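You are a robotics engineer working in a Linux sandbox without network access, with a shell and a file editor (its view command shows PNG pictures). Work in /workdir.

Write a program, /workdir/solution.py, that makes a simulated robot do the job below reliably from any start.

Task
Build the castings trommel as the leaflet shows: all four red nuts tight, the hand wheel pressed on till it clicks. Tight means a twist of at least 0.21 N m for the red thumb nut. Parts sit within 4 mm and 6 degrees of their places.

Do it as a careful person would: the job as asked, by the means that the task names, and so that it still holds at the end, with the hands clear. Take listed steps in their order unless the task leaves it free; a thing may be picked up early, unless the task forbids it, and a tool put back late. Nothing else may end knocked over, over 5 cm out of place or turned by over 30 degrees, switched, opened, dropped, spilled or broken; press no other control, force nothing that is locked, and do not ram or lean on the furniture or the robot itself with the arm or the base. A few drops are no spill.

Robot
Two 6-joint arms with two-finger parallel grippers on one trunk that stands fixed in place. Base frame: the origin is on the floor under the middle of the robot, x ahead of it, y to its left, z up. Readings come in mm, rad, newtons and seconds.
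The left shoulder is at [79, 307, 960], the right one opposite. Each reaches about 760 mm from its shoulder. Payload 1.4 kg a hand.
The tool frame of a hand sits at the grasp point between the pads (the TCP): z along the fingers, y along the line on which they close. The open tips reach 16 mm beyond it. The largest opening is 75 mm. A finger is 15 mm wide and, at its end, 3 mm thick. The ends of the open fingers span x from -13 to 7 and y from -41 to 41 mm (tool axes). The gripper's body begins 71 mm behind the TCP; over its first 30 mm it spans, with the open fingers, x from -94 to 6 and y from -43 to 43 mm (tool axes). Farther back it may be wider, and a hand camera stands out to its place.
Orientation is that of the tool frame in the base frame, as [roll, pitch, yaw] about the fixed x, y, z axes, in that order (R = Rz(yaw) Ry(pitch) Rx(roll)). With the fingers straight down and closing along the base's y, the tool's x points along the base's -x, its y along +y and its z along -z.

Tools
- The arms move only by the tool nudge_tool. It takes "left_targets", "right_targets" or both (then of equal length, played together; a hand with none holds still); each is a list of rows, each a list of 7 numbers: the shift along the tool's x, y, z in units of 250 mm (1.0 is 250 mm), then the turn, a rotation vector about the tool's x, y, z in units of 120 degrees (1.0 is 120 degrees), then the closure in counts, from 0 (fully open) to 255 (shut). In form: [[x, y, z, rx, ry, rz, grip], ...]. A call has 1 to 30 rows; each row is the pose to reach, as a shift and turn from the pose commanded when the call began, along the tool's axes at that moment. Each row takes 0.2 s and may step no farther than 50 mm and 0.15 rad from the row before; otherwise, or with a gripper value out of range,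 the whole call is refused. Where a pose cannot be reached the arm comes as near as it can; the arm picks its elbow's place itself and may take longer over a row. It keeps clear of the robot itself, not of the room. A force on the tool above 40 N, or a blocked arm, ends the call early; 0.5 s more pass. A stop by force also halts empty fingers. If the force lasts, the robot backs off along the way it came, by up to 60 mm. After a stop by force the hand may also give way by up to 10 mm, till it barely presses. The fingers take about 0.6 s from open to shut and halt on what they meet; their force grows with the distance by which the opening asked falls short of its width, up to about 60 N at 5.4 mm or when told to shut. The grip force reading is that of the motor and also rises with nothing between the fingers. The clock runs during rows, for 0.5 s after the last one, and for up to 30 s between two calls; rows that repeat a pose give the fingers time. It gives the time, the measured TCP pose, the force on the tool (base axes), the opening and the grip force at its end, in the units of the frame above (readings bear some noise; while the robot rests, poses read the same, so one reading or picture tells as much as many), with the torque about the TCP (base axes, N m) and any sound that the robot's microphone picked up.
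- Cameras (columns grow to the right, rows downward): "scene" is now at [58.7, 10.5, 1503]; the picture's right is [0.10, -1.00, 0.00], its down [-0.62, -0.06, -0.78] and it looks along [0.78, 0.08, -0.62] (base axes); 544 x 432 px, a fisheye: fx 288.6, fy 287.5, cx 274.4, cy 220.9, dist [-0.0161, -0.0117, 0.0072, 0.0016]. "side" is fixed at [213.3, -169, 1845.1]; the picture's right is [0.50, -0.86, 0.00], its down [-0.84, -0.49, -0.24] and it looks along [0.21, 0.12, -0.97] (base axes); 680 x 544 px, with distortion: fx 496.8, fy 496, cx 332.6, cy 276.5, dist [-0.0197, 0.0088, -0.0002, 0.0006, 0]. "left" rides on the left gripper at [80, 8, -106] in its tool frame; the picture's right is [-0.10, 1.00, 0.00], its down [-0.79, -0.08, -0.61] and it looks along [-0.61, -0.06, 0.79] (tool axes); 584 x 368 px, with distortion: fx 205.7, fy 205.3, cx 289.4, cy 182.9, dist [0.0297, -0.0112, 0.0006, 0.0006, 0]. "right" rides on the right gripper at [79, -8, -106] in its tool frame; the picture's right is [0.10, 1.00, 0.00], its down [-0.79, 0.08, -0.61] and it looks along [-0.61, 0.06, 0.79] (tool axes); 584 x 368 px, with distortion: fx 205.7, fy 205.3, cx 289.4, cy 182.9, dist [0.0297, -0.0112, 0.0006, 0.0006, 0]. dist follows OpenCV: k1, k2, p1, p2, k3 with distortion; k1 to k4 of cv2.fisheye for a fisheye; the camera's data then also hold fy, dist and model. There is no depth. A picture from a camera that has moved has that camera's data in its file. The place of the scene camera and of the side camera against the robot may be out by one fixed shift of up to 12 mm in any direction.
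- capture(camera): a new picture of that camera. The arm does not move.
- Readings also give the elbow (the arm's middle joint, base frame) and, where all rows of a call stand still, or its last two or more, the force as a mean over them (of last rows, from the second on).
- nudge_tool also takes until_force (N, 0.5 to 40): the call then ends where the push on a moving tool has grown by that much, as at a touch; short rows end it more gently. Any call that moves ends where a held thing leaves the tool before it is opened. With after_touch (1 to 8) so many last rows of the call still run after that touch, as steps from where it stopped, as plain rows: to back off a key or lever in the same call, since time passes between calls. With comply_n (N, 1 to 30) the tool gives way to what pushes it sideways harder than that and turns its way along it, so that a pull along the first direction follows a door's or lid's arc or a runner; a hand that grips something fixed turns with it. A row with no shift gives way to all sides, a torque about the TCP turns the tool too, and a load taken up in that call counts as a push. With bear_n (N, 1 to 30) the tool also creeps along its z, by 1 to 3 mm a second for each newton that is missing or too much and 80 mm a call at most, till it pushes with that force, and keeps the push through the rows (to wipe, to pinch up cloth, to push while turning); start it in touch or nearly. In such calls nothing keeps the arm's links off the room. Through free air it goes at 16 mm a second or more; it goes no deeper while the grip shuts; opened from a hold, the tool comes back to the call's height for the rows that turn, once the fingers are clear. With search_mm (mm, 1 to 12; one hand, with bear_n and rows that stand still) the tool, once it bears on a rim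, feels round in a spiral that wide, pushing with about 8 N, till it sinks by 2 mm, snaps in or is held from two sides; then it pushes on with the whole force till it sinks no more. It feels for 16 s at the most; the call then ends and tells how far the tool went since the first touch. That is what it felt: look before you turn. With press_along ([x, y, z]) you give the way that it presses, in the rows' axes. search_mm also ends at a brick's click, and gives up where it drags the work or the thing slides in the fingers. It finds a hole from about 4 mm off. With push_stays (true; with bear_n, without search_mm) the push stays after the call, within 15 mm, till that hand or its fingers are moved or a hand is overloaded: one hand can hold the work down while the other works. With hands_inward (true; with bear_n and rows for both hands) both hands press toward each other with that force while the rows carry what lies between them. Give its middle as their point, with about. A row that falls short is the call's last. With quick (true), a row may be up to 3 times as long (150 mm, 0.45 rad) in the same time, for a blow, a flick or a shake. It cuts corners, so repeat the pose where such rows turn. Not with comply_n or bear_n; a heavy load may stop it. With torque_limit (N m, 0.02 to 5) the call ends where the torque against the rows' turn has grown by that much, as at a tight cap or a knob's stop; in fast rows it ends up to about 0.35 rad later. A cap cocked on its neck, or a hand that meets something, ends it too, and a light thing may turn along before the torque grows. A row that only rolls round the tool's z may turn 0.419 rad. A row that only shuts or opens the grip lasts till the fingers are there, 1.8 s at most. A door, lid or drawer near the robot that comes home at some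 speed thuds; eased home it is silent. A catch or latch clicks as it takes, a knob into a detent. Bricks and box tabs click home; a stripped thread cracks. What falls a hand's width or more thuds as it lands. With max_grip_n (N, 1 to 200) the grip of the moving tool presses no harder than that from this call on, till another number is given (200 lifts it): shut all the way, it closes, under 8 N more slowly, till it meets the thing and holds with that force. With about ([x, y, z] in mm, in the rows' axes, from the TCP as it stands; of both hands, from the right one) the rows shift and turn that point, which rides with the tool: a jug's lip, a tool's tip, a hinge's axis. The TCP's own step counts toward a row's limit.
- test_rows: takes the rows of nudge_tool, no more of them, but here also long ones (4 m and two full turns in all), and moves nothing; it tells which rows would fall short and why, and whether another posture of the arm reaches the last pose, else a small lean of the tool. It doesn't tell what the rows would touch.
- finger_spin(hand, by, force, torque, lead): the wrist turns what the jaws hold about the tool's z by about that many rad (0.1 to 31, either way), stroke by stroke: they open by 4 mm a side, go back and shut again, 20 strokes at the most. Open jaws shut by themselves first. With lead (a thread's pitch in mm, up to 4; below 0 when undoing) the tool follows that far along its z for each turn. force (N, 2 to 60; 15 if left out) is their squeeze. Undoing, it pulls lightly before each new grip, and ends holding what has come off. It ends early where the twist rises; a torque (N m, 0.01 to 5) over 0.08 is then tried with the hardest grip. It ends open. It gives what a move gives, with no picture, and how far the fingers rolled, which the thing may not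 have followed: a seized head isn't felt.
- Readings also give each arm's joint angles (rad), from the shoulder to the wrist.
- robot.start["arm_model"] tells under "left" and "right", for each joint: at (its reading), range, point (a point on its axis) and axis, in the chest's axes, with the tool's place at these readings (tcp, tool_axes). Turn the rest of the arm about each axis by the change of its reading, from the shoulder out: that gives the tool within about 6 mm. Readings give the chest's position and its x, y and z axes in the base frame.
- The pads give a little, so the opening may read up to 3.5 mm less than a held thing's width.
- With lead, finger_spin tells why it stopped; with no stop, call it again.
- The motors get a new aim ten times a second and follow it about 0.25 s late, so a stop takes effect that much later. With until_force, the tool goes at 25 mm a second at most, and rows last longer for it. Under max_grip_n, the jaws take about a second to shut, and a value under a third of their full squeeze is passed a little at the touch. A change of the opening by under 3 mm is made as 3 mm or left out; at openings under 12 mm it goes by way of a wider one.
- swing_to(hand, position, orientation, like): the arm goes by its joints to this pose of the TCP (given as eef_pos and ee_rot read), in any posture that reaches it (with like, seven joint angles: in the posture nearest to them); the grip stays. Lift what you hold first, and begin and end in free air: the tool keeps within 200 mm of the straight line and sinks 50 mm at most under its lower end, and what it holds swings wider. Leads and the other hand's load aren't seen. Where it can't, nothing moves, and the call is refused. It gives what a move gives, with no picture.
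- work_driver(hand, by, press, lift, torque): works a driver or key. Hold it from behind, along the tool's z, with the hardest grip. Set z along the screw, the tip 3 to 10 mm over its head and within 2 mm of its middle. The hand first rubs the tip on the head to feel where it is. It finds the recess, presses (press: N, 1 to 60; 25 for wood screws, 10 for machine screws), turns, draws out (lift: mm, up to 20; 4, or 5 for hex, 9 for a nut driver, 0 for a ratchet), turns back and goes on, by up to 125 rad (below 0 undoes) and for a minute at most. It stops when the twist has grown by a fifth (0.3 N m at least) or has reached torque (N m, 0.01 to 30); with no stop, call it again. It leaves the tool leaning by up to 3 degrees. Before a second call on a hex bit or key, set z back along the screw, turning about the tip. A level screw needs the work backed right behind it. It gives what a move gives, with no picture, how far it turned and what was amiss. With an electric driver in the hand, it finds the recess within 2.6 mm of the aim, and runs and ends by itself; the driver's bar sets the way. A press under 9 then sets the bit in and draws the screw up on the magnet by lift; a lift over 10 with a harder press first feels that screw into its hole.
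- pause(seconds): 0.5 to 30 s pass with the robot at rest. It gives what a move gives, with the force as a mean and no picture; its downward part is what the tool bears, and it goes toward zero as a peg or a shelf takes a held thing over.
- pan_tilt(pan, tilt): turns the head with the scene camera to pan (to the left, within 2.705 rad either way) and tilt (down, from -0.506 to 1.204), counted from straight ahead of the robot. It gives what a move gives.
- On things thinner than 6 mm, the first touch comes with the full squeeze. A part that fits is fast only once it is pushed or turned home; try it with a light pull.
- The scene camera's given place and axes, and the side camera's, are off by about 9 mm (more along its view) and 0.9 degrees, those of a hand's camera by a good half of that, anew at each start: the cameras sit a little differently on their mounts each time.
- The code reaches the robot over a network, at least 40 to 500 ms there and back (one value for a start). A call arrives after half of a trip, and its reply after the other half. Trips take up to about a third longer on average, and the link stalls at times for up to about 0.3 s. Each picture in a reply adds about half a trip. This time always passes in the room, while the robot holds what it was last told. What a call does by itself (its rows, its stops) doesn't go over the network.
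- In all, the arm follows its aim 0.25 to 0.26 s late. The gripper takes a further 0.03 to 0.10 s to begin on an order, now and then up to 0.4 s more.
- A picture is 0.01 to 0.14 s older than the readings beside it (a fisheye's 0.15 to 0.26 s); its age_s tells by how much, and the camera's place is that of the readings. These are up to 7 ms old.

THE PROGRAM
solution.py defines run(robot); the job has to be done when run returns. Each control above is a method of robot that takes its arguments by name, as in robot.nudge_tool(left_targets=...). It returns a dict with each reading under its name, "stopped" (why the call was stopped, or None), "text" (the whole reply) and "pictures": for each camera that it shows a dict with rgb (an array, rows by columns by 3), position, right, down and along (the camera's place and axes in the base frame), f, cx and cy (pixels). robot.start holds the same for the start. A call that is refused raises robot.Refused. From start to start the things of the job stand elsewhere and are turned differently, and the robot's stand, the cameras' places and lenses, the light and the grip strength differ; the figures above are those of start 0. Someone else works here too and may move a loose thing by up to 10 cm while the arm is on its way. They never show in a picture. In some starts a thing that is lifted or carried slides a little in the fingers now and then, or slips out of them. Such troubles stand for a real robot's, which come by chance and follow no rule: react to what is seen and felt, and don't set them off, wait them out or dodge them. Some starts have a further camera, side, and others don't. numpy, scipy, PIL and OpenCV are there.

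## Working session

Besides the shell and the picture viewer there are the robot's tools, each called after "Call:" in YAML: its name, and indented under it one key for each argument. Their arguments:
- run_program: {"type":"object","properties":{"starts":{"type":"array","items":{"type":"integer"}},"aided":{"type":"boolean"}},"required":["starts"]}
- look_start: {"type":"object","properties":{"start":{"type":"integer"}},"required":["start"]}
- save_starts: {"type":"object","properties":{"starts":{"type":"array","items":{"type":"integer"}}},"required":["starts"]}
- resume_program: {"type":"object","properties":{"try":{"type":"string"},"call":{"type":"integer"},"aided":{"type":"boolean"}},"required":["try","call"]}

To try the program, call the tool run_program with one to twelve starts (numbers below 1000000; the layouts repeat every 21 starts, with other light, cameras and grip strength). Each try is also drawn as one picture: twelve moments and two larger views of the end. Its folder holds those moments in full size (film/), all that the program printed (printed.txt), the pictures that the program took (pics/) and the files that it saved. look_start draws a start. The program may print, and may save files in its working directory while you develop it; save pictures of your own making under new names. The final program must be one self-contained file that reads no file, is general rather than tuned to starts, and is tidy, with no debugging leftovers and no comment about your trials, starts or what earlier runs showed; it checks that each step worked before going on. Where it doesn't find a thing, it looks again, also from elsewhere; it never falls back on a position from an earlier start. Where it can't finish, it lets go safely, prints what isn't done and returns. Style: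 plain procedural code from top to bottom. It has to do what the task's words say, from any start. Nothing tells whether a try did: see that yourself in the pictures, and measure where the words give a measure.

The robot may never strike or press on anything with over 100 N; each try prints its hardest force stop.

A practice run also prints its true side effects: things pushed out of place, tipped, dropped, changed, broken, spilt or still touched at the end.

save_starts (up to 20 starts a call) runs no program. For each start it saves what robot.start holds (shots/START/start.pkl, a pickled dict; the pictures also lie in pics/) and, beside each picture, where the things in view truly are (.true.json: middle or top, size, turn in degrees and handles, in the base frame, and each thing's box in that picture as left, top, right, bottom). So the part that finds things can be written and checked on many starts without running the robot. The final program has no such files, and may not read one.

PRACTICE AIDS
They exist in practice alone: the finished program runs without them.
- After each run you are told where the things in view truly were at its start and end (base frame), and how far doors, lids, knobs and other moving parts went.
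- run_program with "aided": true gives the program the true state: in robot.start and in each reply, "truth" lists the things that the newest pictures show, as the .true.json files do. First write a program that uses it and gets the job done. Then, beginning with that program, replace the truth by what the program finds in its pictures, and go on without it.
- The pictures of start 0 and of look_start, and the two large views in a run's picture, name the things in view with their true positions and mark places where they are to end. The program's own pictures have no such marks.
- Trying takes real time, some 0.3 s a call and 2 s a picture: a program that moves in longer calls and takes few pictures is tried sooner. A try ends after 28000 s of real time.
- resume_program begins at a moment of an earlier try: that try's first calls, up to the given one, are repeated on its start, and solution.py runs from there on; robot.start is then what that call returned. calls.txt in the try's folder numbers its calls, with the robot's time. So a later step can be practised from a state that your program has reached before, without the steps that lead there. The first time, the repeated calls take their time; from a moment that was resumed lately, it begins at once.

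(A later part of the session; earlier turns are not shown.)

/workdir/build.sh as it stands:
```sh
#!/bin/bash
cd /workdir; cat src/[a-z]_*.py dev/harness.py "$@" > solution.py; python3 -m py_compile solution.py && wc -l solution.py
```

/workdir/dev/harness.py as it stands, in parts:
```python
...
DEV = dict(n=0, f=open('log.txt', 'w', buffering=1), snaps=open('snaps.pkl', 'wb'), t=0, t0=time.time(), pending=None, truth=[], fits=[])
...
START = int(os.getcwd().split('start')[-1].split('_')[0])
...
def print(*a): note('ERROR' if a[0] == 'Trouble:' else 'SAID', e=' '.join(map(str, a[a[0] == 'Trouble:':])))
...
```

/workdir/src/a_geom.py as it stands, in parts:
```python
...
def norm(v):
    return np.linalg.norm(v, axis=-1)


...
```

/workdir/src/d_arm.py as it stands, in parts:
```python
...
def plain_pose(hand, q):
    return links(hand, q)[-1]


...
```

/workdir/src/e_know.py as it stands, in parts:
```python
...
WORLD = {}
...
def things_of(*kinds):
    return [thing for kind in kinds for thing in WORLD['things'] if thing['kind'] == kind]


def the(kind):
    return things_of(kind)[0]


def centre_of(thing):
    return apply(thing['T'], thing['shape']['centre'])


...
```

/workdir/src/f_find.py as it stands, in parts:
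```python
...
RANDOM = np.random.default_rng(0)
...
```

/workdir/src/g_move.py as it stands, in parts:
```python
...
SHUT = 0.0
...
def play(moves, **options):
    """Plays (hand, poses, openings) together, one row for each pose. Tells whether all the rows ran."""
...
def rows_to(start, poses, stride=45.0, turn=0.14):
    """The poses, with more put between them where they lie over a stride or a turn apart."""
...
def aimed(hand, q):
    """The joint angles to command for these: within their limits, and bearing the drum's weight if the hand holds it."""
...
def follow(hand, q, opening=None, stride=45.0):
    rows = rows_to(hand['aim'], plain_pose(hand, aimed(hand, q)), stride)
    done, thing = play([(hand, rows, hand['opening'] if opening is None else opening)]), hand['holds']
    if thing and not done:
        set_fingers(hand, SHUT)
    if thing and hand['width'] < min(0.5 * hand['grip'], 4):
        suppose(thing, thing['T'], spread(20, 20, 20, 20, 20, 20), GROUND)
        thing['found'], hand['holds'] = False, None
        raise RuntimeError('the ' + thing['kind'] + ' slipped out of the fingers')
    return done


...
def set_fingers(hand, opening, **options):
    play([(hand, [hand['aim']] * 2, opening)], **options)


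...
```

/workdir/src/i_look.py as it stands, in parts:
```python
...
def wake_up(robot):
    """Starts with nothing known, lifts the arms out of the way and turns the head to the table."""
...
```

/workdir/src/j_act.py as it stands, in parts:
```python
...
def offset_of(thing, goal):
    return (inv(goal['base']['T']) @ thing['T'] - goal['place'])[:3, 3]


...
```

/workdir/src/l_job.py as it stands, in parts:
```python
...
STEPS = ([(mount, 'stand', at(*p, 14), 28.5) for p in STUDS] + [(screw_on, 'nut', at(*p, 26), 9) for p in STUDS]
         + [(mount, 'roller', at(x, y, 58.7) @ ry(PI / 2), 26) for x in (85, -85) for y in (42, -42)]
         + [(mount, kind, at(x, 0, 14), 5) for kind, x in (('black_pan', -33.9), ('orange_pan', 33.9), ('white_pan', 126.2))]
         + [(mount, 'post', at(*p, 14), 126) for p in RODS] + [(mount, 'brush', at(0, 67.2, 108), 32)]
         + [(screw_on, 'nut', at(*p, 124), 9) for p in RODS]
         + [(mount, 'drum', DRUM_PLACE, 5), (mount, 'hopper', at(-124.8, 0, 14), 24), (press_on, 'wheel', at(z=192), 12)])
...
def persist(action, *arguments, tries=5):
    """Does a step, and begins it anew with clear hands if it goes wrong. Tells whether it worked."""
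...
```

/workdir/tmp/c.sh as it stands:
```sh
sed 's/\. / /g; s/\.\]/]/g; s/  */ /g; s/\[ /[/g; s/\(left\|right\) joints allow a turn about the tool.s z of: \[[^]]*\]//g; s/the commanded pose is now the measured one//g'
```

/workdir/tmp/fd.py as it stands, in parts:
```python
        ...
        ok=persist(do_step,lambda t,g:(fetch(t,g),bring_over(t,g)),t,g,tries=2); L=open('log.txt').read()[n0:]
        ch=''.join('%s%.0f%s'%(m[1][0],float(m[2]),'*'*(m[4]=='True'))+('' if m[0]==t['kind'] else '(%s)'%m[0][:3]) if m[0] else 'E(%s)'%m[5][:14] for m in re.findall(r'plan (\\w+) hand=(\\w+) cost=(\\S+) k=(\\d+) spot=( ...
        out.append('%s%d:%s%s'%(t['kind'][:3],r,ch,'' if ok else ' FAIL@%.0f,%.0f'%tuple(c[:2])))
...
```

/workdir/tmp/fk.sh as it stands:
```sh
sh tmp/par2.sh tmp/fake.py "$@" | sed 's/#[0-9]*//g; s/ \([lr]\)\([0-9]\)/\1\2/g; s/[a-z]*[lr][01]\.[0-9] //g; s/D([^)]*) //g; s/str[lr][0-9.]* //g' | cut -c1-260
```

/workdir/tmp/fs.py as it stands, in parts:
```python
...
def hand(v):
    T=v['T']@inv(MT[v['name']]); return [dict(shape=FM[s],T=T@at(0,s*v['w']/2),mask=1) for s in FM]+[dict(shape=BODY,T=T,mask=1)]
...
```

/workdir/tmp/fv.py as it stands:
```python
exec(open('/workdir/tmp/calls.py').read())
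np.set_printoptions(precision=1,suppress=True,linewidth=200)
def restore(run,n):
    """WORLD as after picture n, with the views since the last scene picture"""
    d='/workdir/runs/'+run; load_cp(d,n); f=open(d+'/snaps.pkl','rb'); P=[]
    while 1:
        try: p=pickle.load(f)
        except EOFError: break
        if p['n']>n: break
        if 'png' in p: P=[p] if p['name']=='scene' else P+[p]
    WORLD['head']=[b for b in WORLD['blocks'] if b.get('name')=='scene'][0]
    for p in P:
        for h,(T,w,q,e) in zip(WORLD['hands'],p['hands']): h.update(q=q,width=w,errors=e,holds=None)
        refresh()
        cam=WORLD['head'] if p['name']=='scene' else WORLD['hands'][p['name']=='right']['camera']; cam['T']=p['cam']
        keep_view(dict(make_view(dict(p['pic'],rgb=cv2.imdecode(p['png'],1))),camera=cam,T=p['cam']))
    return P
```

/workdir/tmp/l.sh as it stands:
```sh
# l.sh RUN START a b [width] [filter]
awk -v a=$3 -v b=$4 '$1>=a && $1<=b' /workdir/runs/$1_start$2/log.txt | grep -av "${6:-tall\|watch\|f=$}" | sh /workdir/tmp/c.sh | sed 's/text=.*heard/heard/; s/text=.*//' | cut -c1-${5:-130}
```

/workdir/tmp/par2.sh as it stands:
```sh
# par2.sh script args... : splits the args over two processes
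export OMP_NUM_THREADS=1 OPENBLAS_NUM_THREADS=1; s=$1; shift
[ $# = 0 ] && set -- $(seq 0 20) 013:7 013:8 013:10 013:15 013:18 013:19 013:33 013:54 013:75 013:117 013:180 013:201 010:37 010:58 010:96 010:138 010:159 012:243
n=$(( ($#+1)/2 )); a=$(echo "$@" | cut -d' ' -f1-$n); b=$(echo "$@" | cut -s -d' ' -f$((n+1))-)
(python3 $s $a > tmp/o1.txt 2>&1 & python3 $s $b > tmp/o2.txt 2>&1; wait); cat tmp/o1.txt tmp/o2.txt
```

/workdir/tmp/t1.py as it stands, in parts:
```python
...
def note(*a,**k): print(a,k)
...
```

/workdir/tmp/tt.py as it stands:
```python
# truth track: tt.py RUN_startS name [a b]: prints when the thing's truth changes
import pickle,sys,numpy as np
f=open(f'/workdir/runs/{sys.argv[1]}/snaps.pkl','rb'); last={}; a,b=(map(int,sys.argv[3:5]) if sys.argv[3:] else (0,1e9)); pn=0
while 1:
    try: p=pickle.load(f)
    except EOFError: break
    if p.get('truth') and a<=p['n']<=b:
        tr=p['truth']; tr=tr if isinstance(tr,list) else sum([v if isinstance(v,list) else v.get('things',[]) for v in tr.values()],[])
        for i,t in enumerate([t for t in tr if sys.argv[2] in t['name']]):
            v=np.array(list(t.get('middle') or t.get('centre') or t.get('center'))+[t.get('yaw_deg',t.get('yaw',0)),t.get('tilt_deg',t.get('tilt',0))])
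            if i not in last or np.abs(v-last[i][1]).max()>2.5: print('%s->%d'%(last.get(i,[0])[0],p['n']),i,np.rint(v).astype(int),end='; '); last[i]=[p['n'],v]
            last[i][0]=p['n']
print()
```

```bash
cd /workdir && export OMP_NUM_THREADS=1 OPENBLAS_NUM_THREADS=1; cat > dev/x6.py <<'EOF'
# forced drops: step number -> which carrying move (1 = the lift, 2 = the first travel)
DROPS = {1: {2: 1, 4: 2, 11: 2}, 2: {5: 1, 9: 2, 18: 2}, 5: {3: 2, 12: 1, 16: 2}, 6: {6: 2, 14: 1}, 8: {7: 2, 8: 2, 17: 2}, 9: {10: 1, 11: 1, 15: 2},
         12: {4: 1, 12: 2, 18: 1}, 14: {2: 2, 5: 2, 16: 1, 13: 2}, 15: {9: 1, 11: 2}, 16: {3: 1, 6: 2, 17: 2}, 17: {10: 2, 12: 2, 14: 2, 18: 2}, 18: {7: 1, 15: 1}}.get(START % 21, {})
_follow = follow
def follow(hand, q, opening=None, stride=45.0):
    if hand['holds'] and DEV.get('drop', 0) > 0 and hand['holds']['kind'] == DEV['dropkind']:
        DEV['drop'] -= 1
        if DEV['drop'] == 0:
            q = q[:int(RANDOM.integers(4, 9))] if len(q) > 7 else q
            rows = rows_to(hand['aim'], plain_pose(hand, aimed(hand, q)), stride); rows += [rows[-1]] * 2
            play([(hand, rows, np.r_[np.zeros(len(rows) - 3), [min(hand['width'] + 12, 75)] * 3])])
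            note('FORCED DROP', kind=hand['holds']['kind'], at=centre_of(hand['holds']))
            WORLD['due'] = 0.0
            set_fingers(hand, SHUT); WORLD.pop('due', 0)
            return _follow(hand, q[-1:])
    return _follow(hand, q, opening, stride)
def experiment(robot):
    wake_up(robot)
    if not (persist(take_stock) and persist(place_bed)): return
    bad = 0
    for number, (action, kind, place, entry) in enumerate(STEPS):
        goal = dict(base=the('drum' if kind == 'wheel' else 'bed'), place=place, entry=entry)
        thing = min((thing for thing in things_of(kind) if not thing['on']),
                    key=lambda thing: (not thing['found'], kind == 'nut' and thing['T'][2, 2] < 0.9, norm(offset_of(thing, goal))))
        DEV.update(drop=DROPS.get(number, 0), dropkind=kind)
        if not persist(do_step, action, thing, goal, tries=4):
            persist(clear_hands); bad += 1
            if kind in ('stand', 'drum') or bad > 1: break
    persist(clear_hands)
    print('end', bad)
EOF
./build.sh dev/x6.py && time sh tmp/fk.sh 1 2 5 6 8 9 10 14 15 17 | sed 's/slipped out of the fingers/slip/g'
```

```text
2340 solution.py
1 cpu 19 sim 1642 sta linf ERR(the nut slip) ERR(the roller slip) ERR(the post slip) brur4.7 hopl5.5* 
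2 cpu 21 sim 1562 ERR(the roller slip) ERR(the orange_pan slip) drul3.6 ERR(the wheel slip) 
5 cpu 21 sim 1640 stal3.0 ERR(the nut slip) ERR(the post slip) brur5.3* ERR(the drum slip) 
6 cpu 19 sim 1638 sta linf nut rinf ERR(the roller slip) brur3.0 ERR(the nut slip) hopl7.8* 
8 cpu 24 sim 1715 sta linf nut rinf ERR(the roller slip) ERR(the black_pan slip) brur2.0 drul2.3 ERR(the hopper slip) 
9 cpu 21 sim 1661 sta linf nut rinf ERR(the white_pan slip) ERR(the post slip) ERR(the nut slip) 
10 cpu 21 sim 1600 nut rinf stal12.5* 
14 cpu 18 sim 1618 stal3.8 ERR(the nut slip) ERR(the roller slip) ERR(the brush slip) brur3.8 ERR(the drum slip) 
15 cpu 24 sim 1690 sta linf ERR(the orange_pan slip) ERR(the post slip) brur2.0 nutl8.5 drul4.6* 
17 cpu 21 sim 1618 stal3.5 ERR(the white_pan slip) ERR(the post slip) ERR(the nut slip) ERR(the wheel slip) 
real	1m46.862s
user	3m28.058s
sys	0m1.556s
```

Call:
run_program:
  starts: [1072,1073,1076,1077,1079,1080,1083,1085,1086,1087,1088,1089]
  aided: true

```text
start 1072: the program ran to its end; ended at 1897 s after 800 calls; force stops 0; side effects: none; picture: runs/015_start1072/film.png
truly, at the start (base frame, mm): trommel bed plate middle [530.0, 70.0, 810.0], turned -90.0 degrees; roller stand middle [366.0, 235.0, 766.0], turned -120.0 degrees; white brush post middle [489.0, -132.0, 796.0], turned -87.0 degrees; roller stand middle [393.0, 382.0, 775.0], turned -93.0 degrees; white brush post middle [491.0, -182.0, 796.0], turned -87.0 degrees; yellow roller middle [501.0, 316.0, 769.0], turned -93.0 degrees; yellow roller middle [505.0, 378.0, 769.0], turned -93.0 degrees; yellow roller middle [567.0, 313.0, 769.0], turned -93.0 degrees; yellow roller middle [570.0, 375.0, 769.0], turned -93.0 degrees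; black catch pan middle [402.0, -376.0, 765.0], turned 79.0 degrees; orange catch pan middle [390.0, -272.0, 765.0], turned -87.0 degrees; white catch pan middle [535.0, -365.0, 765.0], turned -87.0 degrees; mesh brush middle [630.0, -273.0, 757.0], turned 99.0 degrees; mesh drum middle [576.0, 534.0, 851.0], turned -58.0 degrees; feed hopper middle [652.0, 373.0, 814.0], turned 131.0 degrees; red thumb nut middle [337.0, -127.0, 757.0], turned -125.0 degrees
truly, at the end (base frame, mm): trommel bed plate middle [419.0, 87.0, 810.0], turned -89.0 degrees; roller stand middle [423.0, 3.0, 780.0], turned 92.0 degrees; white brush post middle [493.0, 134.0, 801.0], turned -138.0 degrees; roller stand middle [418.0, 172.0, 780.0], turned -89.0 degrees; white brush post middle [496.0, 44.0, 801.0], turned 17.0 degrees; yellow roller middle [465.0, 4.0, 799.0], turned 92.0 degrees; yellow roller middle [461.0, 174.0, 799.0], turned -88.0 degrees; yellow roller middle [380.0, 1.0, 799.0], turned -88.0 degrees; yellow roller middle [375.0, 171.0, 799.0], turned -89.0 degrees; black catch pan middle [419.0, 121.0, 770.0], turned 92.0 degrees; orange catch pan middle [421.0, 54.0, 770.0], turned -88.0 degrees; white catch pan middle [423.0, -37.0, 770.0], turned -88.0 degrees; mesh brush middle [486.0, 89.0, 856.0], turned -87.0 degrees; mesh drum middle [420.0, 77.0, 855.0], turned -179.0 degrees; feed hopper middle [416.0, 211.0, 819.0], turned -88.0 degrees; red thumb nut middle [417.0, 172.0, 774.0], turned -164.0 degrees

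start 1073: the program ran to its end; ended at 1994 s after 900 calls; force stops 0; side effects: coarse pan is still touched; picture: runs/015_start1073/film.png
truly, at the start (base frame, mm): trommel bed plate middle [530.0, 70.0, 810.0], turned -90.0 degrees; roller stand middle [410.0, 267.0, 775.0], turned -90.0 degrees; white brush post middle [510.0, -127.0, 796.0], turned -90.0 degrees; roller stand middle [394.0, 381.0, 775.0], turned 90.0 degrees; white brush post middle [510.0, -177.0, 796.0], turned -90.0 degrees; yellow roller middle [521.0, 270.0, 769.0], turned -90.0 degrees; yellow roller middle [521.0, 332.0, 769.0], turned -90.0 degrees; yellow roller middle [587.0, 270.0, 769.0], turned -90.0 degrees; yellow roller middle [587.0, 332.0, 769.0], turned -90.0 degrees; black catch pan middle [369.0, -394.0, 764.0], turned -142.0 degrees; orange catch pan middle [405.0, -263.0, 765.0], turned -90.0 degrees; white catch pan middle [498.0, -356.0, 765.0], turned -62.0 degrees; mesh brush middle [656.0, -249.0, 757.0], turned -90.0 degrees; mesh drum middle [575.0, 485.0, 851.0], turned 18.0 degrees; feed hopper middle [427.0, 489.0, 814.0], turned -14.0 degrees; red thumb nut middle [460.0, -154.0, 757.0], turned 82.0 degrees
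truly, at the end (base frame, mm): trommel bed plate middle [413.0, 67.0, 810.0], turned -89.0 degrees; roller stand middle [414.0, 153.0, 780.0], turned -90.0 degrees; white brush post middle [489.0, 112.0, 801.0], turned 2.0 degrees; roller stand middle [413.0, -18.0, 780.0], turned 91.0 degrees; white brush post middle [489.0, 22.0, 801.0], turned 0.0 degrees; yellow roller middle [456.0, -16.0, 799.0], turned -89.0 degrees; yellow roller middle [456.0, 154.0, 799.0], turned -91.0 degrees; yellow roller middle [371.0, -17.0, 799.0], turned -89.0 degrees; yellow roller middle [371.0, 154.0, 799.0], turned -90.0 degrees; black catch pan middle [414.0, 101.0, 770.0], turned -90.0 degrees; orange catch pan middle [49.0, -122.0, 156.0], turned -55.0 degrees; white catch pan middle [416.0, -59.0, 770.0], turned -89.0 degrees; mesh brush middle [480.0, 69.0, 856.0], turned -88.0 degrees; mesh drum middle [413.0, 58.0, 855.0], turned 0.0 degrees; feed hopper middle [412.0, 192.0, 819.0], turned -90.0 degrees; red thumb nut middle [414.0, -18.0, 774.0], turned 7.0 degrees

start 1076: the program ran to its end; ended at 2037 s after 904 calls; force stops 1, the hardest at 40 N; side effects: none; picture: runs/015_start1076/film.png
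truly, at the start (base frame, mm): trommel bed plate middle [480.0, 120.0, 810.0], turned -90.0 degrees; roller stand middle [305.0, 570.0, 775.0], turned -29.0 degrees; white brush post middle [460.0, -77.0, 796.0], turned -90.0 degrees; roller stand middle [337.0, 423.0, 775.0], turned -65.0 degrees; white brush post middle [460.0, -127.0, 796.0], turned -90.0 degrees; yellow roller middle [476.0, 351.0, 769.0], turned -91.0 degrees; yellow roller middle [477.0, 413.0, 769.0], turned -91.0 degrees; yellow roller middle [542.0, 350.0, 769.0], turned -91.0 degrees; yellow roller middle [543.0, 412.0, 769.0], turned -91.0 degrees; black catch pan middle [322.0, -332.0, 765.0], turned -172.0 degrees; orange catch pan middle [355.0, -213.0, 765.0], turned -90.0 degrees; white catch pan middle [468.0, -294.0, 765.0], turned -173.0 degrees; mesh brush middle [630.0, -253.0, 757.0], turned 65.0 degrees; mesh drum middle [504.0, 527.0, 851.0], turned 166.0 degrees; feed hopper middle [387.0, 523.0, 814.0], turned -91.0 degrees; red thumb nut middle [578.0, -104.0, 757.0], turned 138.0 degrees
truly, at the end (base frame, mm): trommel bed plate middle [419.0, 132.0, 810.0], turned -90.0 degrees; roller stand middle [421.0, 47.0, 780.0], turned -89.0 degrees; white brush post middle [494.0, 177.0, 801.0], turned -22.0 degrees; roller stand middle [418.0, 217.0, 780.0], turned -90.0 degrees; white brush post middle [495.0, 87.0, 801.0], turned 0.0 degrees; yellow roller middle [464.0, 46.0, 799.0], turned -89.0 degrees; yellow roller middle [460.0, 218.0, 799.0], turned -89.0 degrees; yellow roller middle [378.0, 45.0, 799.0], turned -89.0 degrees; yellow roller middle [375.0, 216.0, 799.0], turned -89.0 degrees; black catch pan middle [420.0, 165.0, 770.0], turned -90.0 degrees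; orange catch pan middle [421.0, 96.0, 770.0], turned -89.0 degrees; white catch pan middle [421.0, 5.0, 770.0], turned 90.0 degrees; mesh brush middle [485.0, 132.0, 856.0], turned -90.0 degrees; mesh drum middle [420.0, 120.0, 855.0], turned 1.0 degrees; feed hopper middle [418.0, 256.0, 819.0], turned -89.0 degrees; red thumb nut middle [420.0, 47.0, 774.0], turned -158.0 degrees

start 1077: the program ran to its end; ended at 1690 s after 783 calls; force stops 0; side effects: none; picture: runs/015_start1077/film.png
truly, at the start (base frame, mm): trommel bed plate middle [530.0, 20.0, 810.0], turned -90.0 degrees; roller stand middle [340.0, 185.0, 775.0], turned -1.0 degrees; white brush post middle [489.0, -200.0, 796.0], turned -87.0 degrees; roller stand middle [408.0, 300.0, 775.0], turned 0.0 degrees; white brush post middle [492.0, -250.0, 796.0], turned -87.0 degrees; yellow roller middle [504.0, 217.0, 769.0], turned -90.0 degrees; yellow roller middle [504.0, 279.0, 769.0], turned -90.0 degrees; yellow roller middle [570.0, 217.0, 769.0], turned -90.0 degrees; yellow roller middle [570.0, 279.0, 769.0], turned -90.0 degrees; black catch pan middle [432.0, -420.0, 765.0], turned 96.0 degrees; orange catch pan middle [392.0, -342.0, 765.0], turned -87.0 degrees; white catch pan middle [651.0, -419.0, 765.0], turned 102.0 degrees; mesh brush middle [613.0, -245.0, 757.0], turned 99.0 degrees; mesh drum middle [599.0, 497.0, 849.0], turned 146.0 degrees; feed hopper middle [366.0, 575.0, 764.0], turned -126.0 degrees; red thumb nut middle [375.0, -142.0, 748.0], turned -89.0 degrees
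truly, at the end (base frame, mm): trommel bed plate middle [420.0, 9.0, 810.0], turned -90.0 degrees; roller stand middle [422.0, -76.0, 780.0], turned 90.0 degrees; white brush post middle [496.0, 54.0, 801.0], turned -28.0 degrees; roller stand middle [421.0, 94.0, 780.0], turned 90.0 degrees; white brush post middle [497.0, -35.0, 801.0], turned 15.0 degrees; yellow roller middle [464.0, -76.0, 799.0], turned -90.0 degrees; yellow roller middle [464.0, 94.0, 799.0], turned -92.0 degrees; yellow roller middle [379.0, -76.0, 799.0], turned -90.0 degrees; yellow roller middle [378.0, 94.0, 799.0], turned -90.0 degrees; black catch pan middle [420.0, 43.0, 770.0], turned -90.0 degrees; orange catch pan middle [422.0, -25.0, 770.0], turned -90.0 degrees; white catch pan middle [419.0, -118.0, 770.0], turned 90.0 degrees; mesh brush middle [487.0, 10.0, 856.0], turned -89.0 degrees; mesh drum middle [421.0, -2.0, 855.0], turned 0.0 degrees; feed hopper middle [419.0, 133.0, 819.0], turned -90.0 degrees; red thumb nut middle [497.0, -36.0, 872.0], turned -4.0 degrees

start 1079: the program ran to its end; ended at 1333 s after 632 calls; force stops 0; side effects: none; picture: runs/015_start1079/film.png
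truly, at the start (base frame, mm): trommel bed plate middle [501.0, 107.0, 810.0], turned 10.0 degrees; roller stand middle [424.0, 275.0, 775.0], turned -72.0 degrees; white brush post middle [510.0, -128.0, 796.0], turned -89.0 degrees; roller stand middle [353.0, 396.0, 775.0], turned -166.0 degrees; white brush post middle [511.0, -178.0, 796.0], turned -89.0 degrees; yellow roller middle [521.0, 270.0, 769.0], turned -90.0 degrees; yellow roller middle [521.0, 332.0, 769.0], turned -90.0 degrees; yellow roller middle [587.0, 270.0, 769.0], turned -90.0 degrees; yellow roller middle [587.0, 332.0, 769.0], turned -90.0 degrees; black catch pan middle [351.0, -381.0, 765.0], turned -165.0 degrees; orange catch pan middle [407.0, -265.0, 765.0], turned -89.0 degrees; white catch pan middle [499.0, -392.0, 765.0], turned -134.0 degrees; mesh brush middle [655.0, -224.0, 757.0], turned -89.0 degrees; mesh drum middle [623.0, 469.0, 851.0], turned 5.0 degrees; feed hopper middle [419.0, 509.0, 814.0], turned -114.0 degrees; red thumb nut middle [391.0, -96.0, 752.0], turned 126.0 degrees
truly, at the end (base frame, mm): trommel bed plate middle [419.0, 69.0, 810.0], turned -91.0 degrees; roller stand middle [419.0, 153.0, 780.0], turned -91.0 degrees; white brush post middle [500.0, -142.0, 796.0], turned -87.0 degrees; roller stand middle [416.0, -16.0, 780.0], turned -91.0 degrees; white brush post middle [502.0, -192.0, 796.0], turned -87.0 degrees; yellow roller middle [458.0, -16.0, 799.0], turned -91.0 degrees; yellow roller middle [462.0, 152.0, 799.0], turned -92.0 degrees; yellow roller middle [374.0, -16.0, 799.0], turned -92.0 degrees; yellow roller middle [378.0, 153.0, 799.0], turned 88.0 degrees; black catch pan middle [403.0, -280.0, 797.0], turned -139.0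 degrees; orange catch pan middle [402.0, -282.0, 765.0], turned -87.0 degrees; white catch pan middle [498.0, -406.0, 764.0], turned -132.0 degrees; mesh brush middle [648.0, -232.0, 757.0], turned -87.0 degrees; mesh drum middle [623.0, 469.0, 851.0], turned 5.0 degrees; feed hopper middle [419.0, 509.0, 814.0], turned -114.0 degrees; red thumb nut middle [396.0, -467.0, 748.0], turned -89.0 degrees

start 1080: the program ran to its end; ended at 1949 s after 903 calls; force stops 0; side effects: none; picture: runs/015_start1080/film.png
truly, at the start (base frame, mm): trommel bed plate middle [468.0, 69.0, 810.0], turned 11.0 degrees; roller stand middle [316.0, 244.0, 775.0], turned -119.0 degrees; white brush post middle [443.0, -110.0, 796.0], turned -91.0 degrees; roller stand middle [354.0, 322.0, 775.0], turned 59.0 degrees; white brush post middle [442.0, -160.0, 796.0], turned -91.0 degrees; yellow roller middle [469.0, 246.0, 769.0], turned -90.0 degrees; yellow roller middle [468.0, 308.0, 769.0], turned -90.0 degrees; yellow roller middle [535.0, 246.0, 769.0], turned -90.0 degrees; yellow roller middle [534.0, 308.0, 769.0], turned -90.0 degrees; black catch pan middle [344.0, -362.0, 765.0], turned 124.0 degrees; orange catch pan middle [336.0, -245.0, 765.0], turned -91.0 degrees; white catch pan middle [558.0, -380.0, 764.0], turned 133.0 degrees; mesh brush middle [588.0, -260.0, 757.0], turned -164.0 degrees; mesh drum middle [567.0, 476.0, 851.0], turned 7.0 degrees; feed hopper middle [302.0, 449.0, 814.0], turned -172.0 degrees; red thumb nut middle [305.0, -109.0, 757.0], turned -91.0 degrees
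truly, at the end (base frame, mm): trommel bed plate middle [411.0, 66.0, 810.0], turned -90.0 degrees; roller stand middle [411.0, -19.0, 780.0], turned -90.0 degrees; white brush post middle [488.0, 111.0, 801.0], turned -40.0 degrees; roller stand middle [411.0, 151.0, 780.0], turned 89.0 degrees; white brush post middle [488.0, 21.0, 801.0], turned -132.0 degrees; yellow roller middle [454.0, -19.0, 799.0], turned -90.0 degrees; yellow roller middle [454.0, 151.0, 799.0], turned -91.0 degrees; yellow roller middle [368.0, -19.0, 799.0], turned -90.0 degrees; yellow roller middle [368.0, 151.0, 799.0], turned -91.0 degrees; black catch pan middle [413.0, 99.0, 770.0], turned 90.0 degrees; orange catch pan middle [412.0, 31.0, 770.0], turned 89.0 degrees; white catch pan middle [411.0, -59.0, 770.0], turned -91.0 degrees; mesh brush middle [478.0, 67.0, 856.0], turned -89.0 degrees; mesh drum middle [411.0, 55.0, 855.0], turned 0.0 degrees; feed hopper middle [411.0, 190.0, 819.0], turned -92.0 degrees; red thumb nut middle [411.0, 151.0, 774.0], turned -160.0 degrees

start 1083: the program ran to its end; ended at 1575 s after 645 calls; force stops 0; side effects: none; picture: runs/015_start1083/film.png
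truly, at the start (base frame, mm): trommel bed plate middle [439.0, 70.0, 810.0], turned -91.0 degrees; roller stand middle [250.0, 236.0, 775.0], turned -158.0 degrees; white brush post middle [409.0, -133.0, 796.0], turned -89.0 degrees; roller stand middle [310.0, 329.0, 775.0], turned -90.0 degrees; white brush post middle [410.0, -183.0, 796.0], turned -89.0 degrees; yellow roller middle [421.0, 270.0, 769.0], turned -90.0 degrees; yellow roller middle [421.0, 332.0, 769.0], turned -90.0 degrees; yellow roller middle [487.0, 270.0, 769.0], turned -90.0 degrees; yellow roller middle [487.0, 332.0, 769.0], turned -90.0 degrees; black catch pan middle [254.0, -389.0, 765.0], turned -21.0 degrees; orange catch pan middle [305.0, -270.0, 765.0], turned -89.0 degrees; white catch pan middle [430.0, -392.0, 765.0], turned -116.0 degrees; mesh brush middle [554.0, -229.0, 757.0], turned -89.0 degrees; mesh drum middle [532.0, 546.0, 849.0], turned -84.0 degrees; feed hopper middle [343.0, 488.0, 814.0], turned -141.0 degrees; red thumb nut middle [490.0, -282.0, 757.0], turned -42.0 degrees
truly, at the end (base frame, mm): trommel bed plate middle [439.0, 70.0, 810.0], turned -91.0 degrees; roller stand middle [441.0, 155.0, 780.0], turned 89.0 degrees; white brush post middle [516.0, 113.0, 801.0], turned -18.0 degrees; roller stand middle [437.0, -15.0, 780.0], turned 89.0 degrees; white brush post middle [514.0, 23.0, 801.0], turned -144.0 degrees; yellow roller middle [395.0, -13.0, 799.0], turned -91.0 degrees; yellow roller middle [398.0, 157.0, 799.0], turned -91.0 degrees; yellow roller middle [480.0, -15.0, 799.0], turned -91.0 degrees; yellow roller middle [483.0, 155.0, 799.0], turned -91.0 degrees; black catch pan middle [440.0, 104.0, 770.0], turned -91.0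 degrees; orange catch pan middle [440.0, 37.0, 770.0], turned 89.0 degrees; white catch pan middle [438.0, -56.0, 770.0], turned -91.0 degrees; mesh brush middle [506.0, 69.0, 856.0], turned -90.0 degrees; mesh drum middle [439.0, 58.0, 855.0], turned 179.0 degrees; feed hopper middle [441.0, 194.0, 819.0], turned -91.0 degrees; red thumb nut middle [514.0, 24.0, 872.0], turned -42.0 degrees

start 1085: the program ran to its end; ended at 1361 s after 517 calls; force stops 0; side effects: none; picture: runs/015_start1085/film.png
truly, at the start (base frame, mm): trommel bed plate middle [530.0, 20.0, 810.0], turned -90.0 degrees; roller stand middle [564.0, 412.0, 775.0], turned -176.0 degrees; white brush post middle [514.0, -183.0, 796.0], turned -91.0 degrees; roller stand middle [394.0, 300.0, 775.0], turned -115.0 degrees; white brush post middle [512.0, -233.0, 796.0], turned -91.0 degrees; yellow roller middle [527.0, 242.0, 769.0], turned -86.0 degrees; yellow roller middle [522.0, 303.0, 769.0], turned -86.0 degrees; yellow roller middle [593.0, 247.0, 769.0], turned -86.0 degrees; yellow roller middle [588.0, 309.0, 769.0], turned -86.0 degrees; black catch pan middle [403.0, -407.0, 765.0], turned -91.0 degrees; orange catch pan middle [406.0, -317.0, 765.0], turned -91.0 degrees; white catch pan middle [556.0, -438.0, 765.0], turned 103.0 degrees; mesh brush middle [655.0, -285.0, 757.0], turned -91.0 degrees; mesh drum middle [661.0, 419.0, 851.0], turned 88.0 degrees; feed hopper middle [396.0, 448.0, 814.0], turned -117.0 degrees; red thumb nut middle [558.0, -221.0, 757.0], turned 8.0 degrees
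truly, at the end (base frame, mm): trommel bed plate middle [420.0, 24.0, 810.0], turned -90.0 degrees; roller stand middle [421.0, -60.0, 780.0], turned 90.0 degrees; white brush post middle [514.0, -183.0, 796.0], turned -91.0 degrees; roller stand middle [421.0, 109.0, 780.0], turned -90.0 degrees; white brush post middle [512.0, -233.0, 796.0], turned -91.0 degrees; yellow roller middle [433.0, 249.0, 767.0], turned 59.0 degrees; yellow roller middle [522.0, 304.0, 769.0], turned -86.0 degrees; yellow roller middle [592.0, 247.0, 769.0], turned -86.0 degrees; yellow roller middle [588.0, 309.0, 769.0], turned -86.0 degrees; black catch pan middle [403.0, -407.0, 765.0], turned -91.0 degrees; orange catch pan middle [405.0, -317.0, 765.0], turned -91.0 degrees; white catch pan middle [556.0, -438.0, 765.0], turned 103.0 degrees; mesh brush middle [655.0, -285.0, 757.0], turned -91.0 degrees; mesh drum middle [661.0, 418.0, 851.0], turned 88.0 degrees; feed hopper middle [396.0, 449.0, 814.0], turned -117.0 degrees; red thumb nut middle [558.0, -221.0, 757.0], turned 8.0 degrees

start 1086: the program ran to its end; ended at 1966 s after 853 calls; force stops 0; side effects: none; picture: runs/015_start1086/film.png
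truly, at the start (base frame, mm): trommel bed plate middle [505.0, -72.0, 810.0], turned -170.0 degrees; roller stand middle [372.0, 133.0, 774.0], turned 8.0 degrees; white brush post middle [510.0, -227.0, 796.0], turned -90.0 degrees; roller stand middle [409.0, 244.0, 775.0], turned -100.0 degrees; white brush post middle [510.0, -277.0, 796.0], turned -90.0 degrees; yellow roller middle [514.0, 180.0, 769.0], turned -87.0 degrees; yellow roller middle [511.0, 242.0, 769.0], turned -87.0 degrees; yellow roller middle [580.0, 184.0, 769.0], turned -87.0 degrees; yellow roller middle [577.0, 246.0, 769.0], turned -87.0 degrees; black catch pan middle [398.0, -498.0, 763.0], turned -98.0 degrees; orange catch pan middle [405.0, -363.0, 765.0], turned -90.0 degrees; white catch pan middle [540.0, -484.0, 765.0], turned -14.0 degrees; mesh brush middle [654.0, -325.0, 757.0], turned -90.0 degrees; mesh drum middle [541.0, 357.0, 851.0], turned -168.0 degrees; feed hopper middle [331.0, 361.0, 814.0], turned 164.0 degrees; red thumb nut middle [589.0, -269.0, 757.0], turned 15.0 degrees
truly, at the end (base frame, mm): trommel bed plate middle [417.0, -24.0, 810.0], turned -91.0 degrees; roller stand middle [418.0, 61.0, 780.0], turned 88.0 degrees; white brush post middle [493.0, 19.0, 801.0], turned 11.0 degrees; roller stand middle [414.0, -109.0, 780.0], turned -92.0 degrees; white brush post middle [492.0, -71.0, 801.0], turned -29.0 degrees; yellow roller middle [457.0, -110.0, 799.0], turned -92.0 degrees; yellow roller middle [460.0, 60.0, 799.0], turned -92.0 degrees; yellow roller middle [372.0, -108.0, 799.0], turned -92.0 degrees; yellow roller middle [375.0, 62.0, 799.0], turned -92.0 degrees; black catch pan middle [418.0, 9.0, 770.0], turned 89.0 degrees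; orange catch pan middle [417.0, -60.0, 770.0], turned 89.0 degrees; white catch pan middle [415.0, -150.0, 770.0], turned 90.0 degrees; mesh brush middle [483.0, -27.0, 856.0], turned -90.0 degrees; mesh drum middle [416.0, -35.0, 855.0], turned 179.0 degrees; feed hopper middle [419.0, 100.0, 819.0], turned -91.0 degrees; red thumb nut middle [494.0, 19.0, 872.0], turned 3.0 degrees

start 1087: the program ran to its end; ended at 1747 s after 787 calls; force stops 0; side effects: none; picture: runs/015_start1087/film.png
truly, at the start (base frame, mm): trommel bed plate middle [451.0, -15.0, 810.0], turned -168.0 degrees; roller stand middle [449.0, 470.0, 775.0], turned 176.0 degrees; white brush post middle [460.0, -177.0, 796.0], turned -90.0 degrees; roller stand middle [274.0, 320.0, 773.0], turned -18.0 degrees; white brush post middle [460.0, -227.0, 796.0], turned -90.0 degrees; yellow roller middle [467.0, 230.0, 769.0], turned -90.0 degrees; yellow roller middle [467.0, 292.0, 769.0], turned -90.0 degrees; yellow roller middle [533.0, 230.0, 769.0], turned -90.0 degrees; yellow roller middle [533.0, 292.0, 769.0], turned -90.0 degrees; black catch pan middle [354.0, -432.0, 765.0], turned 105.0 degrees; orange catch pan middle [355.0, -313.0, 765.0], turned -90.0 degrees; white catch pan middle [495.0, -412.0, 765.0], turned -90.0 degrees; mesh brush middle [617.0, -329.0, 757.0], turned 110.0 degrees; mesh drum middle [615.0, 416.0, 851.0], turned -96.0 degrees; feed hopper middle [361.0, 453.0, 814.0], turned -51.0 degrees; red thumb nut middle [298.0, -171.0, 757.0], turned -84.0 degrees
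truly, at the end (base frame, mm): trommel bed plate middle [401.0, 22.0, 810.0], turned -89.0 degrees; roller stand middle [402.0, -63.0, 780.0], turned 90.0 degrees; white brush post middle [476.0, 68.0, 801.0], turned 24.0 degrees; roller stand middle [399.0, 108.0, 780.0], turned -89.0 degrees; white brush post middle [478.0, -21.0, 801.0], turned 18.0 degrees; yellow roller middle [445.0, -63.0, 799.0], turned -90.0 degrees; yellow roller middle [441.0, 107.0, 799.0], turned -89.0 degrees; yellow roller middle [360.0, -64.0, 799.0], turned -89.0 degrees; yellow roller middle [356.0, 105.0, 799.0], turned -89.0 degrees; black catch pan middle [401.0, 58.0, 770.0], turned -89.0 degrees; orange catch pan middle [402.0, -12.0, 770.0], turned -89.0 degrees; white catch pan middle [404.0, -104.0, 770.0], turned -88.0 degrees; mesh brush middle [468.0, 22.0, 856.0], turned -88.0 degrees; mesh drum middle [401.0, 9.0, 855.0], turned -179.0 degrees; feed hopper middle [400.0, 147.0, 819.0], turned -89.0 degrees; red thumb nut middle [400.0, 107.0, 774.0], turned -68.0 degrees

start 1088: the program ran to its end; ended at 1914 s after 857 calls; force stops 1, the hardest at 41 N; side effects: none; picture: runs/015_start1088/film.png
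truly, at the start (base frame, mm): trommel bed plate middle [402.0, 89.0, 810.0], turned 168.0 degrees; roller stand middle [258.0, 273.0, 775.0], turned -124.0 degrees; white brush post middle [403.0, -127.0, 796.0], turned -88.0 degrees; roller stand middle [572.0, 384.0, 775.0], turned 89.0 degrees; white brush post middle [405.0, -177.0, 796.0], turned -88.0 degrees; yellow roller middle [418.0, 260.0, 769.0], turned -92.0 degrees; yellow roller middle [419.0, 322.0, 769.0], turned -92.0 degrees; yellow roller middle [484.0, 258.0, 769.0], turned -92.0 degrees; yellow roller middle [485.0, 320.0, 769.0], turned -92.0 degrees; black catch pan middle [280.0, -377.0, 765.0], turned 159.0 degrees; orange catch pan middle [304.0, -267.0, 765.0], turned -88.0 degrees; white catch pan middle [547.0, -360.0, 765.0], turned -119.0 degrees; mesh brush middle [551.0, -219.0, 757.0], turned -88.0 degrees; mesh drum middle [527.0, 504.0, 851.0], turned -97.0 degrees; feed hopper middle [288.0, 432.0, 814.0], turned -32.0 degrees; red thumb nut middle [329.0, -130.0, 757.0], turned 29.0 degrees
truly, at the end (base frame, mm): trommel bed plate middle [391.0, 60.0, 810.0], turned -87.0 degrees; roller stand middle [388.0, 145.0, 780.0], turned -87.0 degrees; white brush post middle [465.0, 108.0, 801.0], turned -27.0 degrees; roller stand middle [395.0, -24.0, 780.0], turned 93.0 degrees; white brush post middle [468.0, 18.0, 801.0], turned 174.0 degrees; yellow roller middle [353.0, -27.0, 799.0], turned -87.0 degrees; yellow roller middle [430.0, 147.0, 799.0], turned -87.0 degrees; yellow roller middle [438.0, -23.0, 799.0], turned -87.0 degrees; yellow roller middle [345.0, 143.0, 799.0], turned -87.0 degrees; black catch pan middle [389.0, 95.0, 770.0], turned -86.0 degrees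; orange catch pan middle [393.0, 26.0, 770.0], turned 93.0 degrees; white catch pan middle [361.0, -335.0, 769.0], turned -152.0 degrees; mesh brush middle [458.0, 63.0, 856.0], turned -86.0 degrees; mesh drum middle [392.0, 49.0, 855.0], turned -177.0 degrees; feed hopper middle [384.0, 185.0, 819.0], turned -87.0 degrees; red thumb nut middle [387.0, 145.0, 774.0], turned 47.0 degrees

start 1089: the program ran to its end; ended at 1972 s after 775 calls; force stops 0; side effects: none; picture: runs/015_start1089/film.png
truly, at the start (base frame, mm): trommel bed plate middle [514.0, 128.0, 810.0], turned 154.0 degrees; roller stand middle [397.0, 572.0, 775.0], turned -83.0 degrees; white brush post middle [512.0, -64.0, 796.0], turned -90.0 degrees; roller stand middle [395.0, 366.0, 775.0], turned 50.0 degrees; white brush post middle [512.0, -114.0, 796.0], turned -90.0 degrees; yellow roller middle [521.0, 320.0, 769.0], turned -90.0 degrees; yellow roller middle [521.0, 382.0, 769.0], turned -90.0 degrees; yellow roller middle [587.0, 320.0, 769.0], turned -90.0 degrees; yellow roller middle [587.0, 382.0, 769.0], turned -90.0 degrees; black catch pan middle [408.0, -290.0, 765.0], turned -90.0 degrees; orange catch pan middle [408.0, -200.0, 765.0], turned -90.0 degrees; white catch pan middle [575.0, -309.0, 765.0], turned 109.0 degrees; mesh brush middle [656.0, -162.0, 757.0], turned -90.0 degrees; mesh drum middle [627.0, 597.0, 849.0], turned 153.0 degrees; feed hopper middle [747.0, 492.0, 764.0], turned -74.0 degrees; red thumb nut middle [509.0, -236.0, 757.0], turned -136.0 degrees
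truly, at the end (base frame, mm): trommel bed plate middle [401.0, 133.0, 810.0], turned -93.0 degrees; roller stand middle [398.0, 48.0, 780.0], turned -93.0 degrees; white brush post middle [479.0, 175.0, 801.0], turned -2.0 degrees; roller stand middle [406.0, 218.0, 780.0], turned 87.0 degrees; white brush post middle [475.0, 84.0, 801.0], turned -3.0 degrees; yellow roller middle [441.0, 47.0, 799.0], turned -93.0 degrees; yellow roller middle [448.0, 217.0, 799.0], turned -93.0 degrees; yellow roller middle [355.0, 52.0, 799.0], turned -93.0 degrees; yellow roller middle [363.0, 221.0, 799.0], turned -93.0 degrees; black catch pan middle [404.0, 166.0, 770.0], turned -92.0 degrees; orange catch pan middle [400.0, 98.0, 770.0], turned -92.0 degrees; white catch pan middle [395.0, 7.0, 770.0], turned 88.0 degrees; mesh brush middle [468.0, 131.0, 856.0], turned -93.0 degrees; mesh drum middle [401.0, 122.0, 855.0], turned -2.0 degrees; feed hopper middle [406.0, 257.0, 819.0], turned -93.0 degrees; red thumb nut middle [475.0, 85.0, 872.0], turned -154.0 degrees
```

```bash
cd /workdir; export OMP_NUM_THREADS=1 OPENBLAS_NUM_THREADS=1
for d in runs/015_start*; do echo "${d##*start}: $(grep -a "ERROR\|FORCED\|CRASH\|== .* False\|SAID\|snap\|force on\|crack" $d/log.txt | sed 's/^ *\([0-9]*\) *[0-9]* /\1 /; s/ERROR e=//; s/the //g; s/FORCED DROP kind=/DROP /; s/ at=.*//; s/ real=.*//; s/!! nudge_tool stopped=//; s/text=.*snap.*/snap/; s/; comm.*//' | grep -av "slipped out" | cut -c1-60 | tr '\n' '|')"; done
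```

```text
1072: 62 stand is not where it was|158 DROP nut|351 DROP roller|498 DROP post|788 None snap|800 SAID e=end 0|
1073: 293 DROP roller|378 black_pan does not sit in its place|405 DROP orange_pan|432 orange_pan was not found|458 orange_pan was not found|483 orange_pan was not found|483 == orange_pan False|567 brush does not sit in its place|592 brush does not sit in its place|790 DROP wheel|836 wheel is not fast on shaft|847 no hand can take wheel|890 wheel is not fast on shaft|890 == wheel False|900 SAID e=end 2|
1076: 100 stopped in row 11 (left hand): force on tool passed its |201 DROP nut|213 nut is not where it was|401 black_pan does not sit in its place|493 DROP post|587 nut does not sit in its place|621 nut does not sit in its place|650 nut was not found|676 nut was not found|676 == nut False|702 fingers did not lift nut|738 nut does not sit in its place|809 DROP drum|892 None snap|904 SAID e=end 1|
1077: 137 stand does not sit in its place|387 DROP roller|548 DROP nut|765 None snap|783 SAID e=end 0|
1079: 378 DROP roller|418 roller is not where it was|467 DROP black_pan|510 no hand can take black_pan|526 no hand can take black_pan|551 no hand can take black_pan|551 == black_pan False|555 orange_pan is not where it was|580 orange_pan was not found|605 orange_pan was not found|630 orange_pan was not found|630 == orange_pan False|632 SAID e=end 2|
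1080: 466 DROP white_pan|481 white_pan is not where it was|554 DROP post|705 DROP nut|818 hopper does not sit in its place|886 None snap|903 SAID e=end 0|
1083: 231 DROP roller|391 DROP post|592 DROP wheel|629 None snap|645 SAID e=end 0|
1085: 113 DROP nut|140 nut was not found|168 nut was not found|193 nut was not found|193 == nut False|332 roller does not go in|350 roller is not where it was|421 roller does not go in|498 roller does not go in|498 == roller False|517 SAID e=end 2|
1086: 307 nut does not go in|325 fingers did not lift nut|519 DROP orange_pan|573 DROP post|832 None snap|853 SAID e=end 0|
1087: 253 DROP nut|393 DROP roller|711 DROP hopper|769 None snap|787 SAID e=end 0|
1088: 396 DROP white_pan|416 white_pan is not where it was|432 stopped in row 7 (right hand): force on tool passed its |481 white_pan does not sit in its place|528 white_pan does not go in|528 == white_pan False|586 DROP post|640 DROP nut|808 wheel is not where it was|821 wheel is not where it was|834 wheel is not where it was|847 wheel is not where it was|847 == wheel False|857 SAID e=end 2|
1089: 63 bed is not where it was|387 DROP roller|599 DROP nut|762 None snap|775 SAID e=end 0|
```

```bash
cd /workdir && export OMP_NUM_THREADS=1 OPENBLAS_NUM_THREADS=1; sh tmp/l.sh 015 1076 545 625 | cut -c1-110; python3 tmp/tt.py 015_start1076 brush 530 760
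```

```text
 545 1236 hover off=[-3.3 -4.7 1.5] attempt=0
 545 1236 .pic c=left f=bed:0.85(0.5)
 546 1240 peck off=[-1.4 -0.9 -7.8]
 547 1241 down off=[-0.8 -0.3 1.1]
 550 1245 misfit brush found=True shift=[-1.4 -0.1 2 ] turn=2.52
 550 1245 .pic c=left f=bed:0.77(0.7) brush:0.71(1.5)
 550 1245 == brush True real=2087 cpu=81
 551 1245 plan nut hand=right cost=0.71 k=12 spot=False
 554 1255 .pic c=right f=right:0.55(1.2) bed:0.42(1.0) nut:0.71(2.0)
 555 1258 hang by=[-5.8 0.3 -4.8] turn=0.26
 556 1260 at grasp miss=[-0.2 -0.6 0.3]
 557 1262 shut width=28.10 due=27.60
 558 1264 lifted short=-2.83
 558 1264 route short=1.00 top=947.28
 560 1268 .pic c=right f=bed:0.69(0.6) nut:0.67(2.7)
 561 1270 hang by=[0.7 -0.5 -4.1] turn=0.39
 562 1270 hover off=[0.8 0.9 2 ] attempt=0
 562 1270 .pic c=right f=bed:0.58(0.9)
 563 1274 peck off=[0.1 -0.4 -3 ]
 564 1281 rub off=[0.9 0.3 -3.7]
 565 1284 hang by=[0.9 0 0.2] turn=0.51
 566 1284 .pic c=right f=bed:0.56(0.4)
 568 1288 hover off=[0.4 0.5 5.3] attempt=1
 568 1288 .pic c=left f=bed:0.57(0.9) nut:0.27(8.8)
 569 1292 peck off=[-0.1 -1.3 -4.2]
 571 1297 down off=[1.6 1.7 6 ]
 572 1302 shaken off=[1.2 0.4 4.9]
 573 1307 shaken off=[1.3 0.4 4 ]
 574 1311 shaken off=[1.2 -0.7 2.4]
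 577 1315 .pic c=right f=bed:0.58(1.9) nut:0.10(4.6)
 579 1318 .pic c=right f=bed:0.53(1.6) nut:0.29(4.8)
 582 1327 .pic c=left f=bed:0.73(1.2) nut:0.17(12.0)
 584 1334 .pic c=left f=bed:0.73(0.8) nut:0.15(13.9)
 587 1343 ERROR e=the nut does not sit in its place
 587 1343 .pic c=right f=bed:0.47(0.7) nut:0.18(9.0)
 590 1349 .pic c=scene f=bed:0.43(1.9) left_:0.51(4.2) right:0.63(3.8)
 592 1349 .pic c=scene f=bed:0.43(1.7)
 594 1353 .pic c=left f=right:0.76(2.5) left_:0.59(1.1) bed:0.62(0.7)
 596 1357 plan nut hand=left cost=0.62 k=12 spot=False
 596 1357 .pic c=left f=bed:0.67(0.3)
 598 1361 .pic c=left f=left_:0.60(1.7) bed:0.73(0.6) nut:0.47(4.8)
 599 1364 hang by=[3.1 -0.2 5.5] turn=0.92
 600 1366 at grasp miss=[-0.1 -1.6 -0.2]
 601 1367 shut width=26.50 due=27.60
 602 1369 lifted short=-0.23
 602 1369 route short=1.00 top=942.79
 604 1374 .pic c=left f=bed:0.64(0.9) nut:0.38(5.4)
 605 1376 hang by=[-2.4 -0.1 -1.7] turn=0.86
 606 1376 hover off=[-0.2 -1.7 4.5] attempt=0
 606 1376 .pic c=left f=bed:0.68(1.2)
 607 1380 peck off=[2 1.3 -4.1]
 608 1381 down off=[1.4 2.1 0.1]
 611 1385 misfit nut found=True shift=[0.1 1.5 2.6] turn=5.39
 611 1385 .pic c=left f=bed:0.75(1.1) nut:0.42(4.4)
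 613 1389 .pic c=left f=bed:0.47(1.0) nut:0.27(9.7)
 616 1400 misfit nut found=True shift=[5.7 2.7 0.7] turn=2.88
 616 1400 .pic c=right f=bed:0.59(3.2) nut:0.42(6.3)
 618 1404 .pic c=right f=bed:0.51(1.4) nut:0.28(7.6)
 621 1414 ERROR e=the nut does not sit in its place
 621 1414 .pic c=left f=bed:0.66(1.3) nut:0.30(3.2)
0->530 0 [494 177 801 -22   0]; 0->530 1 [495  87 801   1   0]; 0->530 2 [ 404 -236  786  -65    1]; 530->534 2 [ 400 -235  757  -65    0]; 537->543 2 [481 135 909 -89   1]; 543->545 2 [482 136 888 -88   1]; 545->550 2 [486 132 856 -88   0]; 
```

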